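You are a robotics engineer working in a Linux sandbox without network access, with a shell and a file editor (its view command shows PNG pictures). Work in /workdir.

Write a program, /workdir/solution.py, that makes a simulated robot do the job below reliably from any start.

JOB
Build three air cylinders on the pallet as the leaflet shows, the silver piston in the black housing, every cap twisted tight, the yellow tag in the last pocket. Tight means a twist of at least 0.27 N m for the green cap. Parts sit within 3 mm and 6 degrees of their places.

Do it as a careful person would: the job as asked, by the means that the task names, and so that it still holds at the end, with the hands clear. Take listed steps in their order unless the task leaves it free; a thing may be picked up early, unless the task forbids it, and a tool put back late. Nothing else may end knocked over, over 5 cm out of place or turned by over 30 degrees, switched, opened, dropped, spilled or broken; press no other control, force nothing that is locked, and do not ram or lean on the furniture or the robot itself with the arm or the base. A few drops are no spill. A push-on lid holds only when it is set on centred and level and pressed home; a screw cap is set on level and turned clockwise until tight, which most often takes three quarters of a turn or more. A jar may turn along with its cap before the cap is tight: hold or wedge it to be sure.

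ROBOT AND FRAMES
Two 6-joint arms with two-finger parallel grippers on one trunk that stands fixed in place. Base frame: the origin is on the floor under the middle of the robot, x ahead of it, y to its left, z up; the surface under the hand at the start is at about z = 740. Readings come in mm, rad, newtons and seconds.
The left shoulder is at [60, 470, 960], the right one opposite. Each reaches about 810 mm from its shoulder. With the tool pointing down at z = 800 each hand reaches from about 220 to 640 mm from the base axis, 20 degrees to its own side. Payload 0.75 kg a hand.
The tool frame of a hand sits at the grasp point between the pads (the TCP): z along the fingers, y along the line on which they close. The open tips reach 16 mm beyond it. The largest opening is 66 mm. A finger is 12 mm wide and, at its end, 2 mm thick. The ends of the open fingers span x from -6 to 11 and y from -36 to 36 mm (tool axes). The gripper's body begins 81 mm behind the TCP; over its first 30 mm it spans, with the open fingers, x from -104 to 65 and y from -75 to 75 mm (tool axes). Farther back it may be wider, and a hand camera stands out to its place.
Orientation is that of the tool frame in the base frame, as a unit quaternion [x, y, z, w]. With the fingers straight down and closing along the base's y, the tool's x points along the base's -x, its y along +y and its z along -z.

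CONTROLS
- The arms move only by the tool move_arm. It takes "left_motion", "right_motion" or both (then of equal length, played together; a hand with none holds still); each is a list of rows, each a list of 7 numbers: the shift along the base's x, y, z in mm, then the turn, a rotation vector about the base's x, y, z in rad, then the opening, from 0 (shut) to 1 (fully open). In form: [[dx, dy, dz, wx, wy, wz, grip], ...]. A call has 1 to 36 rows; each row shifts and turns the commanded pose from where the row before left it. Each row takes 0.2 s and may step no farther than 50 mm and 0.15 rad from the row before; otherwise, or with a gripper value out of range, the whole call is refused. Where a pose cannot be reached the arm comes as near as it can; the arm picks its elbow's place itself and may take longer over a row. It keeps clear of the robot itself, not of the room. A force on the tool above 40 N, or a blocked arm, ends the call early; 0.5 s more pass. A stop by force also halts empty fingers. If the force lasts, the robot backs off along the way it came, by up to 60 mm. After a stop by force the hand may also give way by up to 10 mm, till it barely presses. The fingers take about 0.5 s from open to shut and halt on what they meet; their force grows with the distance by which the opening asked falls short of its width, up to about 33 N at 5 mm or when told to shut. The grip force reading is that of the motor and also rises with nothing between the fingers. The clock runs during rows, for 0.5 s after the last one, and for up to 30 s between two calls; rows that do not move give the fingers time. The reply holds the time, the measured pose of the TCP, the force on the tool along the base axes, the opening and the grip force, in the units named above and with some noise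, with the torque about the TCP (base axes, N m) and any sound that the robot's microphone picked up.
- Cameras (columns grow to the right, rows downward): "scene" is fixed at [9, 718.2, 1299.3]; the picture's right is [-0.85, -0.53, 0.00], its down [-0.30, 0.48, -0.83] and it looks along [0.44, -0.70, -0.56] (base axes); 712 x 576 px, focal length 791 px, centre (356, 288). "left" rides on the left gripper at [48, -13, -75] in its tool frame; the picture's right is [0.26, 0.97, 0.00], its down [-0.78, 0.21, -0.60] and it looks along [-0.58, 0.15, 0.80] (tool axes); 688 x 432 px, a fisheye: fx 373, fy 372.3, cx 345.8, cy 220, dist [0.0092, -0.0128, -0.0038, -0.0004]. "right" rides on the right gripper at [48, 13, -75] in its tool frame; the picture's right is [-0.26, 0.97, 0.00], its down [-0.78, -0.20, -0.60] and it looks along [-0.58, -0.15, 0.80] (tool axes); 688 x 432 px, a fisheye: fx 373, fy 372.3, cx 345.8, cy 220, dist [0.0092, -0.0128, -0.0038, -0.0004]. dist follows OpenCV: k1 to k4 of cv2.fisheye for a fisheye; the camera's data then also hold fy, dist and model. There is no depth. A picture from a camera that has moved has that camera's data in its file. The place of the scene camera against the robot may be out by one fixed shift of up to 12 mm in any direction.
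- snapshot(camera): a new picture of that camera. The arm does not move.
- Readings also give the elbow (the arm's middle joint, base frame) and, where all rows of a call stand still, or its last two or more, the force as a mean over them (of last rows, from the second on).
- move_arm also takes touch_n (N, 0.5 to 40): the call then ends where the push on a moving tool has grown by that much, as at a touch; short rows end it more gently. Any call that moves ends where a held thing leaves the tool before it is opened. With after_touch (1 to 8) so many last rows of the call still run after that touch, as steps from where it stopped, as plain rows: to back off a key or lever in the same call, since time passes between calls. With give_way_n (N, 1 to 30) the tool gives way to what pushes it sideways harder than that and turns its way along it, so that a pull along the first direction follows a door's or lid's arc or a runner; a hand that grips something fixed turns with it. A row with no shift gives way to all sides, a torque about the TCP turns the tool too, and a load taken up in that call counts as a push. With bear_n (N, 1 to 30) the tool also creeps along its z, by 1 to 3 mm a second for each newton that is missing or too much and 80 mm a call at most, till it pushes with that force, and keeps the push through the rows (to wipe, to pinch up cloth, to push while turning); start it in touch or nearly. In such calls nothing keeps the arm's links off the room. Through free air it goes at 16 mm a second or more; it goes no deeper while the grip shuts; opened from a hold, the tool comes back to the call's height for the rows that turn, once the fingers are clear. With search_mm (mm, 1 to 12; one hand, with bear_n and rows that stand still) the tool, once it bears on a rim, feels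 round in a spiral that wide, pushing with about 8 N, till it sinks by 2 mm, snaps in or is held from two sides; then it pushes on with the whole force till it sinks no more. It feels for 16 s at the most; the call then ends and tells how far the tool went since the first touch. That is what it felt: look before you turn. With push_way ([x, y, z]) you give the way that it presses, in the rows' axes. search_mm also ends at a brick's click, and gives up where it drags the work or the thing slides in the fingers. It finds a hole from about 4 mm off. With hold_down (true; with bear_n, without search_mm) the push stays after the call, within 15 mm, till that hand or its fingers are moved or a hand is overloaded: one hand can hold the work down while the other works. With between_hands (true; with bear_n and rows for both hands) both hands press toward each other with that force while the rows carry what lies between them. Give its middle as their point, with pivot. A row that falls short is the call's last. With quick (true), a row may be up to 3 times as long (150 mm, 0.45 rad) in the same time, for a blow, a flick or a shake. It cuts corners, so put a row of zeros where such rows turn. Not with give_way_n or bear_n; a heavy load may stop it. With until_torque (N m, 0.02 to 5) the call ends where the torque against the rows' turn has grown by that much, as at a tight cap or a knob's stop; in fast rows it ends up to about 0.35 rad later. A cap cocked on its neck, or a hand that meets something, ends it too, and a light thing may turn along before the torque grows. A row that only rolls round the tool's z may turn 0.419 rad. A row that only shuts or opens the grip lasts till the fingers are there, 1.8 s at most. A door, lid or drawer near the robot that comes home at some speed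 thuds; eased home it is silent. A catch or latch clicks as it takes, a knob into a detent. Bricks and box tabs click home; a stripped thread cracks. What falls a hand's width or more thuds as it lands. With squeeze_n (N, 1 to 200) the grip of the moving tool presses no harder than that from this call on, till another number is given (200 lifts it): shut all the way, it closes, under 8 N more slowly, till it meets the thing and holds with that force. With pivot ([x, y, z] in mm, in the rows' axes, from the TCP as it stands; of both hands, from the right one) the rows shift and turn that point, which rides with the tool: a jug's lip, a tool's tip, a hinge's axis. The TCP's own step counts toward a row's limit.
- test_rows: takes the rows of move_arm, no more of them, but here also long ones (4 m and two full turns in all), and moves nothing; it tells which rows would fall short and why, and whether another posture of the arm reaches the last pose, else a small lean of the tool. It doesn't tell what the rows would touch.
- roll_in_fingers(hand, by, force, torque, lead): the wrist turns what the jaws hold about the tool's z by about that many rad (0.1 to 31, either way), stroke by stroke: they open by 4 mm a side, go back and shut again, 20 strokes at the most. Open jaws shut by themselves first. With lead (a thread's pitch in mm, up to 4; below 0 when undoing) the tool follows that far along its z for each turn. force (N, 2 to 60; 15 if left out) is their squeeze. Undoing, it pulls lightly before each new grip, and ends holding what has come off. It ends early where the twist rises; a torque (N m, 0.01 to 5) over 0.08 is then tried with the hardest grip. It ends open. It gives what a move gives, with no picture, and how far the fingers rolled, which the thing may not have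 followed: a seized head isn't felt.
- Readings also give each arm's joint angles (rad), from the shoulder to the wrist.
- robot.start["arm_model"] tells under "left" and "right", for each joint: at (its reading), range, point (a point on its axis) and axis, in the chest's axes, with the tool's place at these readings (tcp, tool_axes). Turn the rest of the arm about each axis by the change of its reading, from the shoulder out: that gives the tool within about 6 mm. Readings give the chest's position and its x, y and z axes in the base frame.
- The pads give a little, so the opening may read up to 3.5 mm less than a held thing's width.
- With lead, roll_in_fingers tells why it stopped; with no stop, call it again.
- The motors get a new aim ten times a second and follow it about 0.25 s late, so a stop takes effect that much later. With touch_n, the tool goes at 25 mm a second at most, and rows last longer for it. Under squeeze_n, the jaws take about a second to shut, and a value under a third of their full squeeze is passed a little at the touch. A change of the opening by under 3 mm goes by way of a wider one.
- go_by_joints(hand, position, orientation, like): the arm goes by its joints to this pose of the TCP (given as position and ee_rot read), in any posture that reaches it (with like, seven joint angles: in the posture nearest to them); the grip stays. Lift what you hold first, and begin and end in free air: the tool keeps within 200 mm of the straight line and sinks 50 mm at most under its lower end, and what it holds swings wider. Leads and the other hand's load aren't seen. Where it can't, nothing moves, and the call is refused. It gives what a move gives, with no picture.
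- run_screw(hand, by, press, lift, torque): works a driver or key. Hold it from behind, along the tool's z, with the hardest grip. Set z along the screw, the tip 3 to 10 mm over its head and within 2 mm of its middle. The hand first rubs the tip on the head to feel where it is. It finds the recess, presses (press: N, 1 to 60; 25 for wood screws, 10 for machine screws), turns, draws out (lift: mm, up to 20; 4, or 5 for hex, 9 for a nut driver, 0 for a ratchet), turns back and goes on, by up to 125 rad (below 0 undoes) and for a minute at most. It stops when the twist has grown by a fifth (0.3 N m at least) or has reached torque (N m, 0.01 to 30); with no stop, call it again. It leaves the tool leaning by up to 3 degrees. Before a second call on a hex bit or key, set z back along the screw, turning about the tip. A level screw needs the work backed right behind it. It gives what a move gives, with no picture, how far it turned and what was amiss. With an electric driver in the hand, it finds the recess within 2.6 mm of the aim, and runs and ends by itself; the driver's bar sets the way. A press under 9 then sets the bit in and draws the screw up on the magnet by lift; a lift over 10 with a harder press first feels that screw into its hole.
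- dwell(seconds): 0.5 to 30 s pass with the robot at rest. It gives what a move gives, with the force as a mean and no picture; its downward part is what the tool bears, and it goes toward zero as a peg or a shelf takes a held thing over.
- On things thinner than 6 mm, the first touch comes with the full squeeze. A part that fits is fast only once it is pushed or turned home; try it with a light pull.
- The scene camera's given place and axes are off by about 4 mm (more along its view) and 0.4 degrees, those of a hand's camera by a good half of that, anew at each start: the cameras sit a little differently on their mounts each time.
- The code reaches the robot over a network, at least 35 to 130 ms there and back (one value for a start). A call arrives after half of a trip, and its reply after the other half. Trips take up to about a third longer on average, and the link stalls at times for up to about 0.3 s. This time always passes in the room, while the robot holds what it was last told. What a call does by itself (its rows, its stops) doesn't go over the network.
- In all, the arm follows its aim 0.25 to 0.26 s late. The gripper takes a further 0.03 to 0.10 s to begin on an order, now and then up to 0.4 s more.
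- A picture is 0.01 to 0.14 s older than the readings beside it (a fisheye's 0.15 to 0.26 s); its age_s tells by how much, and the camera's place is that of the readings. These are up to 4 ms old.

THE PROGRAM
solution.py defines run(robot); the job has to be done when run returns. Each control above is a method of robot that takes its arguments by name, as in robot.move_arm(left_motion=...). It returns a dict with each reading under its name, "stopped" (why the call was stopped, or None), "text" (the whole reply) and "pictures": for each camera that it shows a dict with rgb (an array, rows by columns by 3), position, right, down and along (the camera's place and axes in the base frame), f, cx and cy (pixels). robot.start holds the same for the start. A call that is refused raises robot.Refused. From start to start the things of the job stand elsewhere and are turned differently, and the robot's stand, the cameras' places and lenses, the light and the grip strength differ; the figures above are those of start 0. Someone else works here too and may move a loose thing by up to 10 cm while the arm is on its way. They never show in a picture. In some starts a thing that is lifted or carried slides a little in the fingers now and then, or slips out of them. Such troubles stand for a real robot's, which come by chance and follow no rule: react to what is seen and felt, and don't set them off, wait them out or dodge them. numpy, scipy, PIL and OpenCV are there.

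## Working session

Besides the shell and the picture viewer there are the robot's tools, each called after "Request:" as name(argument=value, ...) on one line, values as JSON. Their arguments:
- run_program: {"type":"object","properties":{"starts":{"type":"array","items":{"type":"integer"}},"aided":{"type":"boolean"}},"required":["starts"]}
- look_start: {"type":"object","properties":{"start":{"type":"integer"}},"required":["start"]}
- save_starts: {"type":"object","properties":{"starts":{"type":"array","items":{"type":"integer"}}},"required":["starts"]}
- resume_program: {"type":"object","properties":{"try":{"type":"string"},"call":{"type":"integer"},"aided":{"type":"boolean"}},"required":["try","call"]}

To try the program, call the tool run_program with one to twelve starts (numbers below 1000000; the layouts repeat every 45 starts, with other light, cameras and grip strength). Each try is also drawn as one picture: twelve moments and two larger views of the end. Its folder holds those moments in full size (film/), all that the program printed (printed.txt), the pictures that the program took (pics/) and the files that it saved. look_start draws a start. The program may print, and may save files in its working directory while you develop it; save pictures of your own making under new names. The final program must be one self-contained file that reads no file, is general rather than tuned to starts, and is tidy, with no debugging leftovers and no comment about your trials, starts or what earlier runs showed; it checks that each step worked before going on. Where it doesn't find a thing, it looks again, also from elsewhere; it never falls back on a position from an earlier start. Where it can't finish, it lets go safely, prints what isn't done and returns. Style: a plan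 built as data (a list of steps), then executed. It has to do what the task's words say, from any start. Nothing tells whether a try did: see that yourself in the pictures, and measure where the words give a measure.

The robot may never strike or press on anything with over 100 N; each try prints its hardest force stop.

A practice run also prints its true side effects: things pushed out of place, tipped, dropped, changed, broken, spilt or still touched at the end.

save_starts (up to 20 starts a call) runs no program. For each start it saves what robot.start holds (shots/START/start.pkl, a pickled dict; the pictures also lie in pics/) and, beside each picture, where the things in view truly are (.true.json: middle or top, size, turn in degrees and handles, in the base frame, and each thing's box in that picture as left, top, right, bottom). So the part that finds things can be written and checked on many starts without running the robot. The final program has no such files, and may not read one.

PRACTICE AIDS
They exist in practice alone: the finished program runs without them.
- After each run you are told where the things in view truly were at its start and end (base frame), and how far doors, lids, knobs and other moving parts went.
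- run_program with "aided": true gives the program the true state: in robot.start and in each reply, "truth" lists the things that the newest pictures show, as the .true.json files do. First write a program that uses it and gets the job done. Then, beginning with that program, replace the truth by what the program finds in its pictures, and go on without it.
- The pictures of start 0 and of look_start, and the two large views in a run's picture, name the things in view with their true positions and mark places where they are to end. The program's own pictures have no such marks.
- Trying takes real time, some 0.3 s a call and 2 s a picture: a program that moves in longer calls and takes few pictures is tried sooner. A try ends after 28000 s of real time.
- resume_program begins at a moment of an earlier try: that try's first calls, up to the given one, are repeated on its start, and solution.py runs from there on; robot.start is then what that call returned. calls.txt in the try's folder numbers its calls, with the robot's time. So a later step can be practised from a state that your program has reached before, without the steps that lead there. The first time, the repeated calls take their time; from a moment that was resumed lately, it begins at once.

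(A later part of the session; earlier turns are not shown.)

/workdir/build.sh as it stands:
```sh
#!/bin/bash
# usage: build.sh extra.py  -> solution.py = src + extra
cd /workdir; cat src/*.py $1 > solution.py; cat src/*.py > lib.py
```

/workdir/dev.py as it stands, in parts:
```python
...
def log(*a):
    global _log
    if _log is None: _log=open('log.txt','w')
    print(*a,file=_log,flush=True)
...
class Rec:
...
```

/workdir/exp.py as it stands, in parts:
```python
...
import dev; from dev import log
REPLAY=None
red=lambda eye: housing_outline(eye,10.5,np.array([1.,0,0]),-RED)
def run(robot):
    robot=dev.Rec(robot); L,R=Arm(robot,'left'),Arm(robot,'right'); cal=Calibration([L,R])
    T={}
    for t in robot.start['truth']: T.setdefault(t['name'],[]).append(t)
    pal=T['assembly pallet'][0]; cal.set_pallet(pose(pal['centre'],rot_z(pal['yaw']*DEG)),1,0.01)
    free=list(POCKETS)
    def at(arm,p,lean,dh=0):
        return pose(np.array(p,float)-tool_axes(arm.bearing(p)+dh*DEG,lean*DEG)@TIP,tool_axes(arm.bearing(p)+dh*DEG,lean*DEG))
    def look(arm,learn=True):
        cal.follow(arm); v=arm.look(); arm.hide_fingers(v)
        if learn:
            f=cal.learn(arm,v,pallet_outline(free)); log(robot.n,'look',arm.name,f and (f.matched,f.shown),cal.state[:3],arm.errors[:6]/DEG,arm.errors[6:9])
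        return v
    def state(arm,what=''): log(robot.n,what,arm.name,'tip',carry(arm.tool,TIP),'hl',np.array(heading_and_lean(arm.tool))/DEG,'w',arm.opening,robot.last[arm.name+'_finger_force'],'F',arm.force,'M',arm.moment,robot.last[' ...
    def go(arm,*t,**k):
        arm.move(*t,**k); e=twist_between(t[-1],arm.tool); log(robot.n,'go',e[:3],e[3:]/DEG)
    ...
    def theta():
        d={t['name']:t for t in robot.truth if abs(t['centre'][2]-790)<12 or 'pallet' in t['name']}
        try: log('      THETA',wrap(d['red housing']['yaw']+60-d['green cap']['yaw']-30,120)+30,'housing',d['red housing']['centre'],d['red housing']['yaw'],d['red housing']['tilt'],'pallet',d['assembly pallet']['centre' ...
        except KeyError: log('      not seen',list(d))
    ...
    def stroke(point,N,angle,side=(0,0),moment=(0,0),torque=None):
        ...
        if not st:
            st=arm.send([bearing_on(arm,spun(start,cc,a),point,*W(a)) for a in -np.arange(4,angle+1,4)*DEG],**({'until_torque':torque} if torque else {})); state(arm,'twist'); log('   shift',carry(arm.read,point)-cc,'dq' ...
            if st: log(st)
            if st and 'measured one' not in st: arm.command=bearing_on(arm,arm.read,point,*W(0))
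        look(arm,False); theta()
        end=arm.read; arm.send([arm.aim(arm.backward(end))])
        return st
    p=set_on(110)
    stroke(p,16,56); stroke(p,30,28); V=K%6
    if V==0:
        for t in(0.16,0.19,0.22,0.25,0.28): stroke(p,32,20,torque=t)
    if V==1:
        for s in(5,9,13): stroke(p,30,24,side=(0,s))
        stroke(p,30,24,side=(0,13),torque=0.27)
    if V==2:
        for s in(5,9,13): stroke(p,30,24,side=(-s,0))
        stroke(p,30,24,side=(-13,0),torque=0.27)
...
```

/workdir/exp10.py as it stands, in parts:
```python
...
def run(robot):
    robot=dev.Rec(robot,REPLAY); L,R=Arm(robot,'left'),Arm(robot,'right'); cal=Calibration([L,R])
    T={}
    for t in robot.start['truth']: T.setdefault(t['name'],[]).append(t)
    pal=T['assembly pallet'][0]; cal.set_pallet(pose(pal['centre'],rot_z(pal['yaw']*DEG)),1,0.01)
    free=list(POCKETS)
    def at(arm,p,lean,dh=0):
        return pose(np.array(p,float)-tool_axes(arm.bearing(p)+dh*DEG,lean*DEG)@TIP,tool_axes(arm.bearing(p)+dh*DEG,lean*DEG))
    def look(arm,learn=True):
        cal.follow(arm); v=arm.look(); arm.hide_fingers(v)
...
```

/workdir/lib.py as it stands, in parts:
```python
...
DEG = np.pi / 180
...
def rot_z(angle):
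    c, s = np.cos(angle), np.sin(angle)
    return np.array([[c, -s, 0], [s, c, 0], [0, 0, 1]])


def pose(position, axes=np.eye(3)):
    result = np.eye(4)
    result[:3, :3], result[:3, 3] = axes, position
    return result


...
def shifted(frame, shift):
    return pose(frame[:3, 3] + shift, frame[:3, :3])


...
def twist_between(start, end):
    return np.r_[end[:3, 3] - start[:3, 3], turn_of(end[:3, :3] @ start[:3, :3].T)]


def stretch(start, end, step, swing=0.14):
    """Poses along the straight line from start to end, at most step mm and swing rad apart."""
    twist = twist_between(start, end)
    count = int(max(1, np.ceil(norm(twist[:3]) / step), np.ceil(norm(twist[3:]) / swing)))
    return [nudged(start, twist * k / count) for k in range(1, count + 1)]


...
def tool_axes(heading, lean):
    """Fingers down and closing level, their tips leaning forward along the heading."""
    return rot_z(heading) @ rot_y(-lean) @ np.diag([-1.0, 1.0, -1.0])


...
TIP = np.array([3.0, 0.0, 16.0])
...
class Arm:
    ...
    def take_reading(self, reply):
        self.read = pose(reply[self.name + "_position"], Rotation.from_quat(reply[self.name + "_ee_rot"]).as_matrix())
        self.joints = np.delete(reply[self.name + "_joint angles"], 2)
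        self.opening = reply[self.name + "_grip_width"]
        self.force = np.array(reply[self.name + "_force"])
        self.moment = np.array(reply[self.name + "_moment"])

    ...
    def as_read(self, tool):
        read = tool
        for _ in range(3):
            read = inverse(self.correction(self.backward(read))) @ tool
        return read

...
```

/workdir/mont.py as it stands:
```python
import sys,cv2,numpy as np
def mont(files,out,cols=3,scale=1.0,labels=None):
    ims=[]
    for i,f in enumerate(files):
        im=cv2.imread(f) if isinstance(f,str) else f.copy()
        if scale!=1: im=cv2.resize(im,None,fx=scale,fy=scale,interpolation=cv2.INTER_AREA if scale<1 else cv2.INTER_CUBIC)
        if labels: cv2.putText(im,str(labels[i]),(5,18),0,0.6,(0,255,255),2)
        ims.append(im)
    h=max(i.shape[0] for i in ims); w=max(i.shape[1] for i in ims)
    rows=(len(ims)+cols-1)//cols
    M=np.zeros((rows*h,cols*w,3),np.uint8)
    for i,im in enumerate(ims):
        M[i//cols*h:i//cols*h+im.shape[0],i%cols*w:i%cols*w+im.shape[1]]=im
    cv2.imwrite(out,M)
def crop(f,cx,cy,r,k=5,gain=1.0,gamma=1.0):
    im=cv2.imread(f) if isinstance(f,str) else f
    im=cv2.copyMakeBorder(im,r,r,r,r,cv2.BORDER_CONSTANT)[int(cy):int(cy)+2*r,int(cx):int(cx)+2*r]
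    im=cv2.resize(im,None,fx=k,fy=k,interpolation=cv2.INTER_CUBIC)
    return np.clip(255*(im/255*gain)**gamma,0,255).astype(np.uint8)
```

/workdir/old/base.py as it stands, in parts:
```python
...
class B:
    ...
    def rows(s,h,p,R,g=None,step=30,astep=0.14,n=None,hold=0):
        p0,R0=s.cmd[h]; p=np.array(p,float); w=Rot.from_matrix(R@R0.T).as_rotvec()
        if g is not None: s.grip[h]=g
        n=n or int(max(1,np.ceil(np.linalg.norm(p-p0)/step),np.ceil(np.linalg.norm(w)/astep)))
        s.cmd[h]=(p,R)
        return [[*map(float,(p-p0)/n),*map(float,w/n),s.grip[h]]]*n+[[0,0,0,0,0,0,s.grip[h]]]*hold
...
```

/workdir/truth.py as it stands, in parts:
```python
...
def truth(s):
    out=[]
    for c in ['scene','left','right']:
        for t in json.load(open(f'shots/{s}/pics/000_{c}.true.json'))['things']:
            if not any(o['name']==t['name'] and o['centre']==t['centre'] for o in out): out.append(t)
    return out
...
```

View /workdir/start0/pics/000_scene.png

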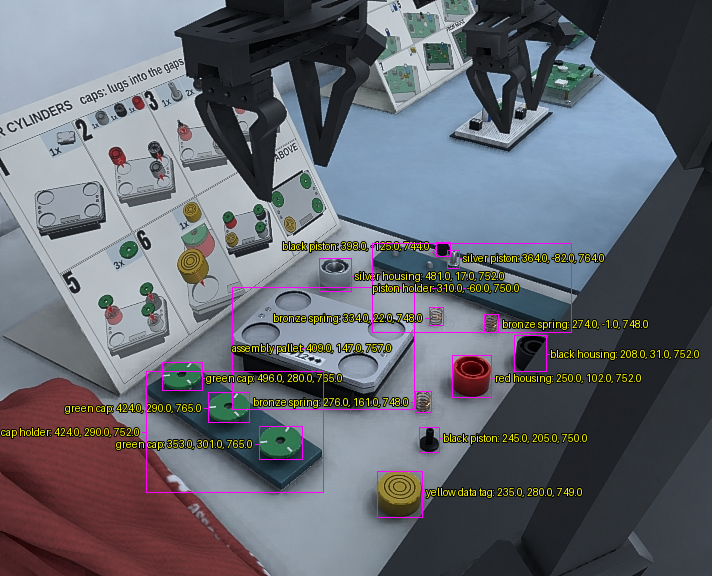

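```bash
cd /workdir && ls v runs runs/017_start11 && cat lay.py truth.py show.py && python3 -c "
from truth import *
import json
for t in truth(11): print(t)
"
```

```text
runs:
004_start0
005_start11
005_start56
006_start11
007_start11
008_start0
008_start11
008_start56
009_start0
009_start11
010_start11
011_start11
012_start11
013_start101
013_start11
013_start146
013_start56
014_start101
014_start11
014_start146
014_start191
014_start236
014_start56
015_start101
015_start11
015_start56
016_start101
016_start11
016_start146
016_start191
016_start236
016_start56
017_start101
017_start11
017_start146
017_start191
017_start236
017_start56

runs/017_start11:
calls.txt
film
film.png
log.txt
pics
printed.txt
rec.pkl
solution.py

v:
a.png
b.png
c.png
from truth import *
from mont import *
import cv2
def lay(s,T=None):
    im=np.full((300,400,3),230,np.uint8); k=0.45
    def P(x,y): return (int(200-(y-50)*k),int(300-(x-100)*k))
    col={'red housing':(0,0,220),'black housing':(0,0,0),'silver housing':(140,140,140),'black piston':(0,0,0),'silver piston':(255,0,255),'bronze spring':(0,120,255),'yellow data tag':(0,200,220),'green cap':(0,160,0)}
    T=T or truth(s)
    for t in T:
        if t['name'] in('assembly pallet','piston holder','cap holder'):
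            a=np.radians(t['yaw']); R=np.array([[np.cos(a),-np.sin(a)],[np.sin(a),np.cos(a)]])
            sx,sy=t['size'][:2]
            if t['name']!='assembly pallet': sx,sy=sy,sx
            pts=[P(*(np.array(t['centre'][:2])+R@np.array([i*sx/2,j*sy/2]))) for i,j in[(1,1),(1,-1),(-1,-1),(-1,1)]]
            if t['name']!='assembly pallet':
                sx,sy=sy,sx
                pts=[P(*(np.array(t['centre'][:2])+R@np.array([i*sx/2,j*sy/2]))) for i,j in[(1,1),(1,-1),(-1,-1),(-1,1)]]
            cv2.polylines(im,[np.array(pts)],True,(130,90,0),1)
    for t in T:
        if t['name'] in col:
            cv2.circle(im,P(*t['centre'][:2]),max(2,int(t['size'][0]/2*k)),col[t['name']],-1 if t['tilt']<5 else 1)
            if t['foot_top_z'][0]>745 and t['name']!='green cap': cv2.circle(im,P(*t['centre'][:2]),8,(255,0,0),1)
    d=start(s)
    for h in('left','right'): cv2.drawMarker(im,P(*d[h+'_position'][:2]),(0,0,255),cv2.MARKER_CROSS,8)
    cv2.drawMarker(im,P(400,0),(0,0,0),cv2.MARKER_CROSS,8)
    cv2.rectangle(im,(0,0),(399,299),(0,0,0))
    return im
if __name__=='__main__':
    mont([lay(s) for s in range(0,25)],'v/a.png',5,1,list(range(25)))
    mont([lay(s) for s in range(25,45)],'v/b.png',5,1,list(range(25,45)))
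import json,pickle,numpy as np
def truth(s):
    out=[]
    for c in ['scene','left','right']:
        for t in json.load(open(f'shots/{s}/pics/000_{c}.true.json'))['things']:
            if not any(o['name']==t['name'] and o['centre']==t['centre'] for o in out): out.append(t)
    return out
def start(s): return pickle.load(open(f'shots/{s}/start.pkl','rb'))
"""show.py run n1 n2 ... : montage of the pictures taken by these calls"""
import sys,dev,numpy as np; from mont import *
def pics(run,ns):
    R=dev.records(run); out=[]
    for n in ns:
        r=dev.unpack(R[n][2]); out+=[(f'{n} {k}',p['rgb'][...,::-1].copy()) for k,p in r.get('pictures',{}).items()]
    return out
if __name__=='__main__':
    a=sys.argv[2:]; z=a[0]=='z'; a=a[z:]
    P=pics(sys.argv[1],[int(x) for x in a])
    if z: mont([crop(p,340,135,125,2,1.15,0.75) for l,p in P],'v/a.png',3,1,[l for l,p in P])
    else: mont([p for l,p in P],'v/a.png',2 if len(P)<7 else 3,1 if len(P)<7 else 0.75,[l for l,p in P])
{'name': 'assembly pallet', 'centre': [430.0, 10.0, 757.0], 'size': [172.0, 128.0, 35.0], 'yaw': -90.0, 'tilt': 0, 'foot_top_z': [740.0, 775.0], 'box': [267, 289, 363, 380]}
{'name': 'red housing', 'centre': [329.0, -8.0, 752.0], 'size': [40.0, 40.0, 25.0], 'yaw': 13.0, 'tilt': 0, 'foot_top_z': [740.0, 765.0], 'box': [375, 316, 403, 346]}
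{'name': 'black piston', 'centre': [387.0, -200.0, 750.0], 'size': [19.0, 19.0, 21.0], 'yaw': 124.0, 'tilt': 0, 'foot_top_z': [740.0, 761.0]}
{'name': 'bronze spring', 'centre': [541.0, 112.0, 748.0], 'size': [15.0, 15.0, 17.0], 'yaw': 105.0, 'tilt': 0, 'foot_top_z': [740.0, 757.0], 'box': [222, 379, 234, 396]}
{'name': 'black housing', 'centre': [229.0, -65.0, 752.0], 'size': [40.0, 40.0, 25.0], 'yaw': -88.0, 'tilt': 0, 'foot_top_z': [740.0, 765.0], 'box': [441, 295, 468, 323]}
{'name': 'silver piston', 'centre': [456.0, -130.0, 764.0], 'size': [15.0, 15.0, 21.0], 'yaw': 48.0, 'tilt': 0, 'foot_top_z': [754.0, 775.0], 'box': [305, 268, 315, 282]}
{'name': 'bronze spring', 'centre': [562.0, -35.0, 748.0], 'size': [15.0, 15.0, 17.0], 'yaw': 103.0, 'tilt': 0, 'foot_top_z': [740.0, 757.0], 'box': [228, 311, 239, 325]}
{'name': 'silver housing', 'centre': [265.0, 58.0, 752.0], 'size': [40.0, 40.0, 25.0], 'yaw': -74.0, 'tilt': 0, 'foot_top_z': [740.0, 765.0], 'box': [420, 347, 451, 380]}
{'name': 'black piston', 'centre': [525.0, -48.0, 750.0], 'size': [19.0, 19.0, 21.0], 'yaw': -96.0, 'tilt': 0, 'foot_top_z': [740.0, 761.0], 'box': [254, 305, 266, 321]}
{'name': 'bronze spring', 'centre': [306.0, 112.0, 748.0], 'size': [15.0, 15.0, 17.0], 'yaw': 174.0, 'tilt': 0, 'foot_top_z': [740.0, 757.0], 'box': [400, 385, 412, 401]}
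{'name': 'yellow data tag', 'centre': [253.0, 171.0, 749.0], 'size': [40.0, 40.0, 18.0], 'yaw': -92.0, 'tilt': 0, 'foot_top_z': [740.0, 758.0], 'box': [433, 411, 467, 445]}
{'name': 'green cap', 'centre': [329.0, 176.0, 765.0], 'size': [40.0, 40.0, 8.0], 'yaw': -86.0, 'tilt': 0, 'foot_top_z': [761.0, 769.0], 'box': [372, 406, 405, 432]}
{'name': 'green cap', 'centre': [401.0, 181.0, 765.0], 'size': [40.0, 40.0, 8.0], 'yaw': -86.0, 'tilt': 0, 'foot_top_z': [761.0, 769.0], 'box': [313, 408, 346, 434]}
{'name': 'green cap', 'centre': [473.0, 187.0, 765.0], 'size': [40.0, 40.0, 8.0], 'yaw': -86.0, 'tilt': 0, 'foot_top_z': [761.0, 769.0], 'box': [253, 409, 286, 436]}
{'name': 'cap holder', 'centre': [401.0, 181.0, 752.0], 'size': [56.0, 200.0, 25.0], 'yaw': -86.0, 'tilt': 0, 'foot_top_z': [740.0, 765.0], 'box': [245, 409, 413, 454]}
{'name': 'red t-shirt', 'centre': [483.0, 368.0, 764.0], 'corners': [[646.0, 473.0, 745.0], [254.0, 406.0, 779.0], [245.0, 357.0, 755.0], [612.0, 270.0, 785.0]], 'top_z': 820.0, 'box': [44, 455, 478, 576]}
```

```bash
cd /workdir && ls runs/017_start11/pics | head -50 | tr '\n' ' '; for r in runs/017_*; do echo $r; grep TICKET $r/log.txt; done; sed -n '/TICKET/,$p' runs/017_start11/log.txt | cut -c1-220 | tail -60; head -5 runs/017_start11/calls.txt
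```

```text
000_left.json 000_left.png 000_right.json 000_right.png 000_scene.json 000_scene.png 003_right.json 003_right.png 006_right.json 006_right.png 007_right.json 007_right.png 009_right.json 009_right.png 012_right.json 012_right.png 014_left.json 014_left.png 017_left.json 017_left.png 018_left.json 018_left.png 020_left.json 020_left.png 023_left.json 023_left.png 025_left.json 025_left.png 034_left.json 034_left.png 038_left.json 038_left.png 040_left.json 040_left.png 049_left.json 049_left.png 051_left.json 051_left.png 052_right.json 052_right.png 056_left.json 056_left.png 057_right.json 057_right.png 060_left.json 060_left.png 064_left.json 064_left.png 068_left.json 068_left.png runs/017_start101
TICKET 3
runs/017_start11
TICKET 0
runs/017_start146
TICKET 4
runs/017_start191
TICKET 5
runs/017_start236
TICKET 1
runs/017_start56
TICKET 2
57 go [-0.31 -0.21 -0.79] [-0.08 -0.18 -0.44]
held [464.63  67.96 819.99] tilt 1.3 52 55
 moved [-0.3  -0.48 -0.13]
housing [464.99  69.23 770.99] tilt 0.0 45 50
59 go [ 0.58 -0.25  1.01] [-0.15  0.09 -0.15]
line up True 0
61 down left tip [465.95  68.32 798.45] hl [-9.59  0.58] w 38.3 32.9 F [ 0.9  0.6 10. ] M [0.11 0.13 0.04] None
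foot [ 0.78 -0.78 -2.18]
   truth red housing [465.0, 68.0, 783.0] 28.0 0 [771.0, 796.0]
   truth green cap [466.0, 68.0, 798.0] -32.0 4 [793.0, 804.0]
64 open left tip [465.96  68.41 798.85] hl [-9.59  0.58] w 52.3 0.0 F [-4.   4.5 -0.5] M [-0.13 -0.11  0.  ] None
65 go [-0.99  1.25 -1.89] [0.13 0.22 0.07]
      THETA 0.0 housing [465.0, 69.0, 783.0] 28.0 0 pallet [430.0, 10.0, 757.0] -90.0
68 go [-1.09 -0.07  1.27] [ 0.33 -0.02  0.2 ]
cap [464.78  69.75 791.99] tilt 0.0 68 70
70 go [-0.37 -0.17  0.05] [-0.18 -0.05  0.22]
line up True
error [ 0.79 -0.89  1.98]
STROKE 16 56 (0, 0) (0, 0) None
72 pressed left tip [465.39  69.84 801.62] hl [65.37 -0.1 ] w 31.2 0.1 F [-2.2  1.8 14.1] M [-0.12 -0.1  -0.03] None
73 twist left tip [464.88  69.58 801.38] hl [10.36 -0.6 ] w 31.2 0.5 F [-4.5  4.7 16.5] M [0.   0.09 0.14] None
   shift [-1.26  0.64 -1.22] dq [ -3.13  20.39  -8.1    1.84   9.47 -19.53]
      THETA 40.0 housing [465.0, 69.0, 783.0] 13.0 0 pallet [430.0, 10.0, 757.0] -90.0
STROKE 30 28 (0, 0) (0, 0) None
76 pressed left tip [465.19  69.53 800.95] hl [10.36 -0.24] w 31.4 0.0 F [ 10.8 -11.2  33.2] M [0.31 0.44 0.07] None
77 twist left tip [464.16  69.86 801.17] hl [-16.65  -0.43] w 31.4 0.1 F [-6.8  6.4 27.5] M [ 0.09 -0.1   0.18] None
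   shift [-0.85  0.62 -0.71] dq [ -2.64  53.19   8.43   0.36   7.67 -23.62]
      THETA 51.0 housing [464.0, 70.0, 783.0] -3.0 0 pallet [430.0, 10.0, 757.0] -90.0
STROKE 32 20 (0, 0) (0, 0) 0.16
80 pressed left tip [464.22  69.87 800.91] hl [-16.87   0.14] w 31.5 0.5 F [-2.5  2.3 31.5] M [-0.05  0.02  0.06] None
81 twist left tip [464.48  69.88 801.69] hl [-18.49   0.24] w 31.5 0.3 F [-4.   4.6  0.5] M [-0.14 -0.11 -0.04] stopped in row 3 (left hand): the torque grew by the amount asked; the commanded pose is now the measured on
   shift [ 0.03  0.38 -0.12] dq [  0.   -22.95 -10.     0.     0.     0.  ]
stopped in row 3 (left hand): the torque grew by the amount asked; the commanded pose is now the measured one
      THETA 53.0 housing [465.0, 70.0, 783.0] -3.0 0 pallet [430.0, 10.0, 757.0] -90.0
STROKE 32 20 (0, 0) (0, 0) 0.19
84 pressed left tip [464.52  69.7  800.99] hl [-18.26   0.33] w 31.6 0.1 F [ 1.2 -0.6 35. ] M [ 0.08 -0.01 -0.07] None
85 twist left tip [464.16  70.   801.7 ] hl [-21.88   0.2 ] w 31.6 0.1 F [-1.8  2.5  3. ] M [-0.03  0.02 -0.04] stopped in row 3 (left hand): the torque grew by the amount asked; the commanded pose is now the measured on
   shift [-0.31  0.27 -0.2 ] dq [ -0.   -22.94 -10.     0.    -0.    -0.  ]
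stopped in row 3 (left hand): the torque grew by the amount asked; the commanded pose is now the measured one
      THETA 54.0 housing [465.0, 70.0, 783.0] -5.0 0 pallet [430.0, 10.0, 757.0] -90.0
STROKE 32 20 (0, 0) (0, 0) 0.22
88 pressed left tip [464.66  69.84 800.79] hl [-21.16   0.34] w 31.7 0.4 F [-1.5  0.3 35. ] M [ 0.05 -0.02 -0.02] None
89 twist left tip [464.02  69.29 801.79] hl [-33.71   0.26] w 31.7 0.3 F [-4.6  4.4  2.1] M [-0.09 -0.09  0.  ] stopped in row 5 (left hand): the torque grew by the amount asked; the commanded pose is now the measured on
   shift [-0.17 -0.59 -0.1 ] dq [  0.   -22.97 -10.    -0.    -0.    -0.  ]
stopped in row 5 (left hand): the torque grew by the amount asked; the commanded pose is now the measured one
      THETA 57.0 housing [464.0, 70.0, 783.0] -14.0 0 pallet [430.0, 10.0, 757.0] -90.0
STROKE 32 20 (0, 0) (0, 0) 0.25
92 pressed left tip [464.    69.22 800.91] hl [-33.56   0.12] w 31.7 0.1 F [-6.5  6.2 34. ] M [0.12 0.19 0.04] None
93 twist left tip [464.06  69.47 801.91] hl [-45.28   0.17] w 31.7 0.0 F [-7.3  7.7  0.8] M [-0.18 -0.14 -0.01] stopped in row 4 (left hand): the force on the tool passed its limit at 40 N (the readings are from after th
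   shift [0.02 0.28 0.01] dq [  0.   -22.97 -10.     0.     0.    -0.  ]
stopped in row 4 (left hand): the force on the tool passed its limit at 40 N (the readings are from after the stop); the commanded pose is now the measured one
      THETA 60.0 housing [465.0, 70.0, 783.0] -23.0 0 pallet [430.0, 10.0, 757.0] -90.0
STROKE 32 20 (0, 0) (0, 0) 0.28
96 pressed left tip [464.12  69.29 800.81] hl [-45.28   0.23] w 31.7 0.0 F [ 2.7 -3.8 34.7] M [0.27 0.3  0.04] None
97 twist left tip [464.54  69.69 801.63] hl [-60.77   0.02] w 31.5 0.0 F [-4.4  5.5  1.7] M [-0.1  -0.1  -0.03] stopped in row 5 (left hand): the force on the tool passed its limit at 40 N (the readings are from after th
   shift [ 0.61  0.42 -0.38] dq [  0.   -22.97 -10.     0.     0.    -0.  ]
stopped in row 5 (left hand): the force on the tool passed its limit at 40 N (the readings are from after the stop); the commanded pose is now the measured one
      THETA 59.0 housing [465.0, 70.0, 783.0] -39.0 0 pallet [430.0, 10.0, 757.0] -90.0
100 go [-1.75  1.3  -4.97] [ 0.32  0.34 -0.03]
      THETA 59.0 housing [465.0, 70.0, 783.0] -39.0 0 pallet [430.0, 10.0, 757.0] -90.0
1 2.4 s move_arm
2 4.7 s move_arm
3 4.8 s snapshot
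4 7.8 s move_arm
5 7.8 s snapshot
```

```bash
cd /workdir && cp exp.py exp17.py && python3 - <<'E'
s=open('exp17.py').read()
s=s.replace("REPLAY=None","REPLAY=('017_start11',71)").replace("dev.Rec(robot)","dev.Rec(robot,REPLAY)")
i=s.index("    stroke(p,16,56)")
s=s[:i]+'''    log('N',robot.n)
    stroke(p,16,56)
    go(arm,shifted(arm.tool,[0,0,4]),step=10,rest=1); state(arm,'over')
    for k in range(2):
        try:
            r=robot.run_screw(hand='left',by=1.0,press=55,lift=4,torque=0.33); arm.take_reading(r); log(r['text']); state(arm,'screwed'); look(arm,False); theta()
        except robot.Refused as e: log('refused',e)
'''
open('exp.py','w').write(s)
E
./build.sh exp.py; sed -n 66,74p runs/017_start11/calls.txt
```

```text
66 82.1 s snapshot
67 82.2 s snapshot
68 85.6 s move_arm
69 85.7 s snapshot
70 87.1 s move_arm
71 88.3 s move_arm
72 89.7 s move_arm
73 93.0 s move_arm
74 93.1 s snapshot
```

Request:
resume_program(try="017_start11", call=71, aided=true)

```text
start 11: the program ran to its end; ended at 97 s after 9 calls; force stops 0; side effects: none; picture: runs/018_start11/film.png
truly, at the start (base frame, mm): assembly pallet middle [430.0, 10.0, 757.0], turned -90.0 degrees; red housing middle [329.0, -8.0, 752.0], turned 13.0 degrees; black piston middle [387.0, -200.0, 750.0], turned 124.0 degrees; bronze spring middle [541.0, 112.0, 748.0], turned 105.0 degrees; black housing middle [229.0, -65.0, 752.0], turned -88.0 degrees; silver piston middle [456.0, -130.0, 764.0], turned 48.0 degrees; bronze spring middle [562.0, -35.0, 748.0], turned 103.0 degrees; silver housing middle [265.0, 58.0, 752.0], turned -74.0 degrees; black piston middle [525.0, -48.0, 750.0], turned -96.0 degrees; bronze spring middle [306.0, 112.0, 748.0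], turned 174.0 degrees; yellow data tag middle [253.0, 171.0, 749.0], turned -92.0 degrees; green cap middle [329.0, 176.0, 765.0], turned -86.0 degrees; green cap middle [401.0, 181.0, 765.0], turned -86.0 degrees; green cap middle [473.0, 187.0, 765.0], turned -86.0 degrees; cap holder middle [401.0, 181.0, 752.0], turned -86.0 degrees; red t-shirt middle [483.0, 368.0, 764.0]
truly, at the end (base frame, mm): assembly pallet middle [430.0, 10.0, 757.0], turned -90.0 degrees; red housing middle [466.0, 69.0, 783.0], turned 26.0 degrees; black piston middle [387.0, -200.0, 750.0], turned 124.0 degrees; bronze spring middle [541.0, 112.0, 748.0], turned 105.0 degrees; black housing middle [229.0, -65.0, 752.0], turned -88.0 degrees; silver piston middle [456.0, -130.0, 764.0], turned 48.0 degrees; bronze spring middle [562.0, -35.0, 748.0], turned 103.0 degrees; silver housing middle [265.0, 58.0, 752.0], turned -74.0 degrees; black piston middle [525.0, -48.0, 750.0], turned -96.0 degrees; bronze spring middle [306.0, 112.0, 748.0], turned 174.0 degrees; yellow data tag middle [253.0, 171.0, 749.0], turned -92.0 degrees; green cap middle [466.0, 69.0, 796.0], turned -87.0 degrees; green cap middle [401.0, 181.0, 765.0], turned -86.0 degrees; green cap middle [473.0, 187.0, 765.0], turned -86.0 degrees; cap holder middle [401.0, 181.0, 752.0], turned -86.0 degrees; piston holder middle [406.0, -139.0, 750.0], turned -92.0 degrees
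```

```bash
cd /workdir && sed -n '/^N 71/,$p' runs/018_start11/log.txt | cut -c1-1200
```

```text
N 71
STROKE 16 56 (0, 0) (0, 0) None
72 pressed left tip [465.94  69.19 801.52] hl [65.47 -0.22] w 31.6 0.4 F [ 8.7 -8.8 15. ] M [ 0.19  0.18 -0.01] None
73 twist left tip [465.36  68.85 801.39] hl [10.13 -0.69] w 31.6 0.3 F [-9.7  6.1 15.7] M [ 0.06 -0.14  0.08] None
   shift [-0.8  -0.09 -1.21] dq [ -3.88  11.05  10.21   2.96  -3.85 -16.65]
      THETA 53.0 housing [465.0, 69.0, 783.0] 26.0 0 pallet [430.0, 10.0, 757.0] -90.0
76 go [-0.21  0.49 -1.5 ] [ 0.11  0.01 -0.  ]
76 over left tip [465.31  69.29 804.27] hl [10.01 -0.46] w 31.6 0.0 F [ 2.4 -3.7 -5.6] M [-0.2  -0.14  0.  ] None
time: 96.4
left_position: [468.2, 66.7, 819.0]
left_ee_rot: [-0.085, 0.996, -0.006, 0.003]
left_force: [2.6, -3.0, -5.4]
left_moment: [-0.17, -0.12, 0.01]
left_grip_width: 31.6
left_finger_force: 0.0
left_joint angles: [0.778, 0.951, 0.0, 0.845, 0.005, 1.333, 0.948]
left_elbow: [258.5, 275.9, 1085.8]
right_position: [382.2, -257.9, 921.1]
right_ee_rot: [-0.276, 0.956, 0.01, 0.102]
right_force: [-0.3, 0.3, 0.0]
right_moment: [0.01, -0.02, 0.02]
right_grip_width: 66.0
right_finger_force: 0.0
right_joint angles: [0.606, 0.07, 0.0, 1.981, -0.058, 0.895, 0.075]
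right_elbow: [126.5, -424.3, 1256.8]
chest position: [-0.1, 0.1, 959.7]
chest axes: [[1.0, 0.0, 0.0], [0.0, 1.0, 0.0], [0.0, 0.0, 1.0]]
turned: 0.0
stopped: shut, and nothing is held
77 screwed left tip [465.31  69.29 804.27] hl [10.01 -0.46] w 31.6 0.0 F [ 2.6 -3.  -5.4] M [-0.17 -0.12  0.01] shut, and nothing is held
      THETA 53.0 housing [466.0, 69.0, 783.0] 26.0 0 pallet [430.0, 10.0, 757.0] -90.0
time: 96.5
left_position: [468.2, 66.7, 819.1]
left_ee_rot: [-0.085, 0.996, -0.006, 0.003]
left_force: [2.4, -2.5, -5.7]
left_moment: [-0.2, -0.1, -0.05]
left_grip_width: 31.6
left_finger_force: 0.1
left_joint angles: [0.778, 0.951, 0.0, 0.845, 0.005, 1.333, 0.948]
left_elbow: [258.5, 275.9, 1085.8]
right_position: [382.2, -257.9, 921.1]
right_ee_rot: [-0.276, 0.956, 0.01, 0.102]
right_force: [1.3, 0.2, -1.2]
right_moment: [-0.01, 0.03, 0.01]
right_grip_width: 66.0
right_finger_force: 0.0
right_joint angles: [0.606, 0.07, 0.0, 1.981, -0.058, 0.895, 0.075]
right_elbow: [126.5, -424.3, 1256.8]
chest position: [-0.1, 0.1, 959.7]
chest axes: [[1.0, 0.0, 0.0], [0.0, 1.0, 0.0], [0.0, 0.0, 1.0]]
turned: 0.0
stopped: shut, and nothing is held
79 screwed left tip [465.31  69.28 804.37] hl [10.01 -0.46] w 31.6 0.1 F [ 2.4 -2.5 -5.7] M [-0.2  -0.1  -0.05] shut, and nothing is held
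      THETA 53.0 housing [466.0, 69.0, 783.0] 26.0 0 pallet [430.0, 10.0, 757.0] -90.0
```

```bash
cd /workdir && python3 - <<'E'
s=open('exp17.py').read()
s=s.replace("REPLAY=None","REPLAY=('017_start11',71)").replace("dev.Rec(robot)","dev.Rec(robot,REPLAY)")
i=s.index("    stroke(p,16,56)")
s=s[:i]+'''    log('N',robot.n)
    go(arm,shifted(arm.tool,[0,0,40]),step=10)
    c=np.array([430,40,900.]); 
    def tp(h,l,p,point=TIP): ax=tool_axes(h*DEG,l*DEG); return pose(p-ax@point,ax)
    L.grip=33/66; R.grip=42/66
    go(L,tp(-70,30,c+[-60,140,40]))
    for lean in (45,55,65):
        t=tp(70,lean,c-[0,0,17]); go(R,shifted(t,[-20,-60,0]),t,rest=1); log('HOLDER',lean,R.read.tolist())
        for lh,ll in ((-70,45),(-70,30),(-70,15),(-70,0)):
            for roll in (-60,-30,0,30,60):
                t=L.as_read(tp(lh,ll,c)@pose([0,0,0],rot_z(roll*DEG)))
                far=shifted(t,[-50,140,40]); ps=[far]+stretch(far,t,10); rows=[]; cur=L.command
                for q in ps: rows.append([*map(float,twist_between(cur,q)),L.grip]); cur=q
                try: r=robot.test_rows(left_motion=rows); log('TEST',lean,lh,ll,roll,len(rows),repr(r['text'])[:700])
                except robot.Refused as e: log('refused',e)
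'''
open('exp.py','w').write(s)
E
./build.sh exp.py
```

```text
(no output)
```

Request:
resume_program(try="017_start11", call=71, aided=true)

```text
start 11: the program ran to its end; ended at 108 s after 65 calls; force stops 0; side effects: none; picture: runs/019_start11/film.png
truly, at the start (base frame, mm): assembly pallet middle [430.0, 10.0, 757.0], turned -90.0 degrees; red housing middle [329.0, -8.0, 752.0], turned 13.0 degrees; black piston middle [387.0, -200.0, 750.0], turned 124.0 degrees; bronze spring middle [541.0, 112.0, 748.0], turned 105.0 degrees; black housing middle [229.0, -65.0, 752.0], turned -88.0 degrees; silver piston middle [456.0, -130.0, 764.0], turned 48.0 degrees; bronze spring middle [562.0, -35.0, 748.0], turned 103.0 degrees; silver housing middle [265.0, 58.0, 752.0], turned -74.0 degrees; black piston middle [525.0, -48.0, 750.0], turned -96.0 degrees; bronze spring middle [306.0, 112.0, 748.0], turned 174.0 degrees; yellow data tag middle [253.0, 171.0, 749.0], turned -92.0 degrees; green cap middle [329.0, 176.0, 765.0], turned -86.0 degrees; green cap middle [401.0, 181.0, 765.0], turned -86.0 degrees; green cap middle [473.0, 187.0, 765.0], turned -86.0 degrees; cap holder middle [401.0, 181.0, 752.0], turned -86.0 degrees; red t-shirt middle [483.0, 368.0, 764.0]
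truly, at the end (base frame, mm): assembly pallet middle [430.0, 10.0, 757.0], turned -90.0 degrees; red housing middle [466.0, 69.0, 783.0], turned 29.0 degrees; bronze spring middle [541.0, 112.0, 748.0], turned 105.0 degrees; black housing middle [229.0, -65.0, 752.0], turned -88.0 degrees; bronze spring middle [562.0, -35.0, 748.0], turned 103.0 degrees; silver housing middle [265.0, 58.0, 752.0], turned -74.0 degrees; black piston middle [525.0, -48.0, 750.0], turned -96.0 degrees; bronze spring middle [306.0, 112.0, 748.0], turned 174.0 degrees; yellow data tag middle [253.0, 171.0, 749.0], turned -92.0 degrees; green cap middle [466.0, 69.0, 796.0], turned -31.0 degrees; green cap middle [401.0, 181.0, 765.0], turned -86.0 degrees; green cap middle [473.0, 187.0, 765.0], turned -86.0 degrees; cap holder middle [401.0, 181.0, 752.0], turned -86.0 degrees; piston holder middle [406.0, -139.0, 750.0], turned -92.0 degrees; red t-shirt middle [483.0, 368.0, 764.0]; leaflet middle [740.0, 48.0, 873.0], turned -95.0 degrees
```

```bash
cd /workdir && sed -n '/^N 71/,$p' runs/019_start11/log.txt | cut -c1-420 | head -30
```

```text
N 71
72 go [-1.22  0.93 -0.7 ] [-0.01  0.01 -0.11]
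73 go [ 0.51 -0.3   2.72] [-0.3  -0.28  0.09]
74 go [-0.1  -2.68 -1.5 ] [-0.34 -0.06 -0.08]
HOLDER 45 [[-0.25764445587445045, -0.9353229549323089, 0.2424671201087941, 420.1], [-0.6711230347866898, 0.35375790913612165, 0.6514976699132109, 35.1], [-0.6951353871986823, 0.005129493184858891, -0.7188605440304849, 891.2], [0.0, 0.0, 0.0, 1.0]]
TEST 45 -70 45 -60 17 'every row is in reach'
TEST 45 -70 45 -30 17 'every row is in reach'
TEST 45 -70 45 0 17 'every row is in reach'
TEST 45 -70 45 30 17 'every row is in reach'
TEST 45 -70 45 60 17 'every row is in reach'
TEST 45 -70 30 -60 17 'every row is in reach'
TEST 45 -70 30 -30 17 'every row is in reach'
TEST 45 -70 30 0 17 'every row is in reach'
TEST 45 -70 30 30 17 'every row is in reach'
TEST 45 -70 30 60 17 'every row is in reach'
TEST 45 -70 15 -60 17 'left hand would fall short: row 16, 17 (row 16: the arm would meet the other arm; short by 5.0 mm and 0.0 rad; no clear posture reaches the last pose from here; it does with the tool turned by [-0.262, 0.035, -0.035] rad about the base axes)'
TEST 45 -70 15 -30 17 'left hand would fall short: row 16, 17 (row 16: the arm would meet the other arm; short by 3.0 mm and 0.0 rad; no clear posture reaches the last pose from here; it does with the tool turned by [-0.192, 0.157, -0.07] rad about the base axes)'
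TEST 45 -70 15 0 17 'left hand would fall short: row 16, 17 (row 16: the arm would meet the other arm; short by 5.0 mm and 0.0 rad; no clear posture reaches the last pose from here; it does with the tool turned by [-0.087, 0.244, -0.07] rad about the base axes)'
TEST 45 -70 15 30 17 'left hand would fall short: row 16, 17 (row 16: the arm would meet the other arm; short by 5.0 mm and 0.0 rad; no clear posture reaches the last pose from here; it does with the tool turned by [-0.209, -0.14, 0.017] rad about the base axes)'
TEST 45 -70 15 60 17 'left hand would fall short: row 16, 17 (row 16: the arm would meet the other arm; short by 5.0 mm and 0.0 rad; no clear posture reaches the last pose from here; it does with the tool turned by [0.017, -0.244, 0.07] rad about the base axes)'
TEST 45 -70 0 -60 17 'left hand would fall short: row 12, 13, 14, 15, 16, 17 (row 12: the arm would meet the other arm; short by 5.0 mm and 0.0 rad; no clear posture reaches the last pose from here; it does with the tool turned by [-0.524, 0.087, 0.0] rad about the base axes)'
TEST 45 -70 0 -30 17 'left hand would fall short: row 12, 13, 14, 15, 16, 17 (row 12: the arm would meet the other arm; short by 5.0 mm and 0.0 rad; no clear posture reaches the last pose from here; it does with the tool turned by [-0.332, -0.401, 0.0] rad about the base axes)'
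TEST 45 -70 0 0 17 'left hand would fall short: row 12, 13, 14, 15, 16, 17 (row 12: the arm would meet the other arm; short by 6.0 mm and 0.0 rad; no clear posture reaches the last pose from here; it does with the tool turned by [-0.489, -0.175, 0.0] rad about the base axes)'
TEST 45 -70 0 30 17 'left hand would fall short: row 12, 13, 14, 15, 16, 17 (row 12: the arm would meet the other arm; short by 7.0 mm and 0.0 rad; no clear posture reaches the last pose from here; it does with the tool turned by [-0.436, -0.297, 0.0] rad about the base axes)'
TEST 45 -70 0 60 17 'left hand would fall short: row 12, 13, 14, 15, 16, 17 (row 12: the arm would meet the other arm; short by 5.0 mm and 0.0 rad; no clear posture reaches the last pose from here; it does with the tool turned by [-0.332, -0.401, 0.0] rad about the base axes)'
95 go [ 0.43  0.57 -0.55] [-0.28 -0.23 -0.2 ]
HOLDER 55 [[-0.2110308583047645, -0.9396222714546172, 0.26939926471618325, 417.4], [-0.5467477600260973, 0.34192698795807636, 0.7642989086819127, 37.6], [-0.8102671557885089, 0.01399721016428812, -0.5858935179348012, 890.0], [0.0, 0.0, 0.0, 1.0]]
TEST 55 -70 45 -60 17 'every row is in reach'
TEST 55 -70 45 -30 17 'every row is in reach'
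TEST 55 -70 45 0 17 'every row is in reach'
```

```bash
cd /workdir && sed -n '/^N 71/,$p' runs/019_start11/log.txt | grep TEST | cut -c1-110 | tail -40; ls runs/019_start11/film
```

```text
TEST 55 -70 45 -60 17 'every row is in reach'
TEST 55 -70 45 -30 17 'every row is in reach'
TEST 55 -70 45 0 17 'every row is in reach'
TEST 55 -70 45 30 17 'every row is in reach'
TEST 55 -70 45 60 17 'every row is in reach'
TEST 55 -70 30 -60 17 'every row is in reach'
TEST 55 -70 30 -30 17 'every row is in reach'
TEST 55 -70 30 0 17 'every row is in reach'
TEST 55 -70 30 30 17 'every row is in reach'
TEST 55 -70 30 60 17 'every row is in reach'
TEST 55 -70 15 -60 17 'every row is in reach'
TEST 55 -70 15 -30 17 'every row is in reach'
TEST 55 -70 15 0 17 'every row is in reach'
TEST 55 -70 15 30 17 'every row is in reach'
TEST 55 -70 15 60 17 'every row is in reach'
TEST 55 -70 0 -60 17 'left hand would fall short: row 16, 17 (row 16: the arm would meet the other arm; short 
TEST 55 -70 0 -30 17 'left hand would fall short: row 15, 16, 17 (row 15: the arm would meet the other arm; sh
TEST 55 -70 0 0 17 'left hand would fall short: row 15, 16, 17 (row 15: the arm would meet the other arm; shor
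TEST 55 -70 0 30 17 'left hand would fall short: row 16, 17 (row 16: the arm would meet the other arm; short b
TEST 55 -70 0 60 17 'left hand would fall short: row 15, 16, 17 (row 15: the arm would meet the other arm; sho
TEST 65 -70 45 -60 17 'every row is in reach'
TEST 65 -70 45 -30 17 'every row is in reach'
TEST 65 -70 45 0 17 'every row is in reach'
TEST 65 -70 45 30 17 'every row is in reach'
TEST 65 -70 45 60 17 'every row is in reach'
TEST 65 -70 30 -60 17 'every row is in reach'
TEST 65 -70 30 -30 17 'every row is in reach'
TEST 65 -70 30 0 17 'every row is in reach'
TEST 65 -70 30 30 17 'every row is in reach'
TEST 65 -70 30 60 17 'every row is in reach'
TEST 65 -70 15 -60 17 'every row is in reach'
TEST 65 -70 15 -30 17 'every row is in reach'
TEST 65 -70 15 0 17 'every row is in reach'
TEST 65 -70 15 30 17 'every row is in reach'
TEST 65 -70 15 60 17 'every row is in reach'
TEST 65 -70 0 -60 17 'every row is in reach'
TEST 65 -70 0 -30 17 'every row is in reach'
TEST 65 -70 0 0 17 'every row is in reach'
TEST 65 -70 0 30 17 'every row is in reach'
TEST 65 -70 0 60 17 'every row is in reach'
00_86s.png
01_86s.png
02_92s.png
03_92s.png
04_92s.png
05_100s.png
06_100s.png
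07_106s.png
08_106s.png
09_106s.png
10_108s.png
11_108s.png
```

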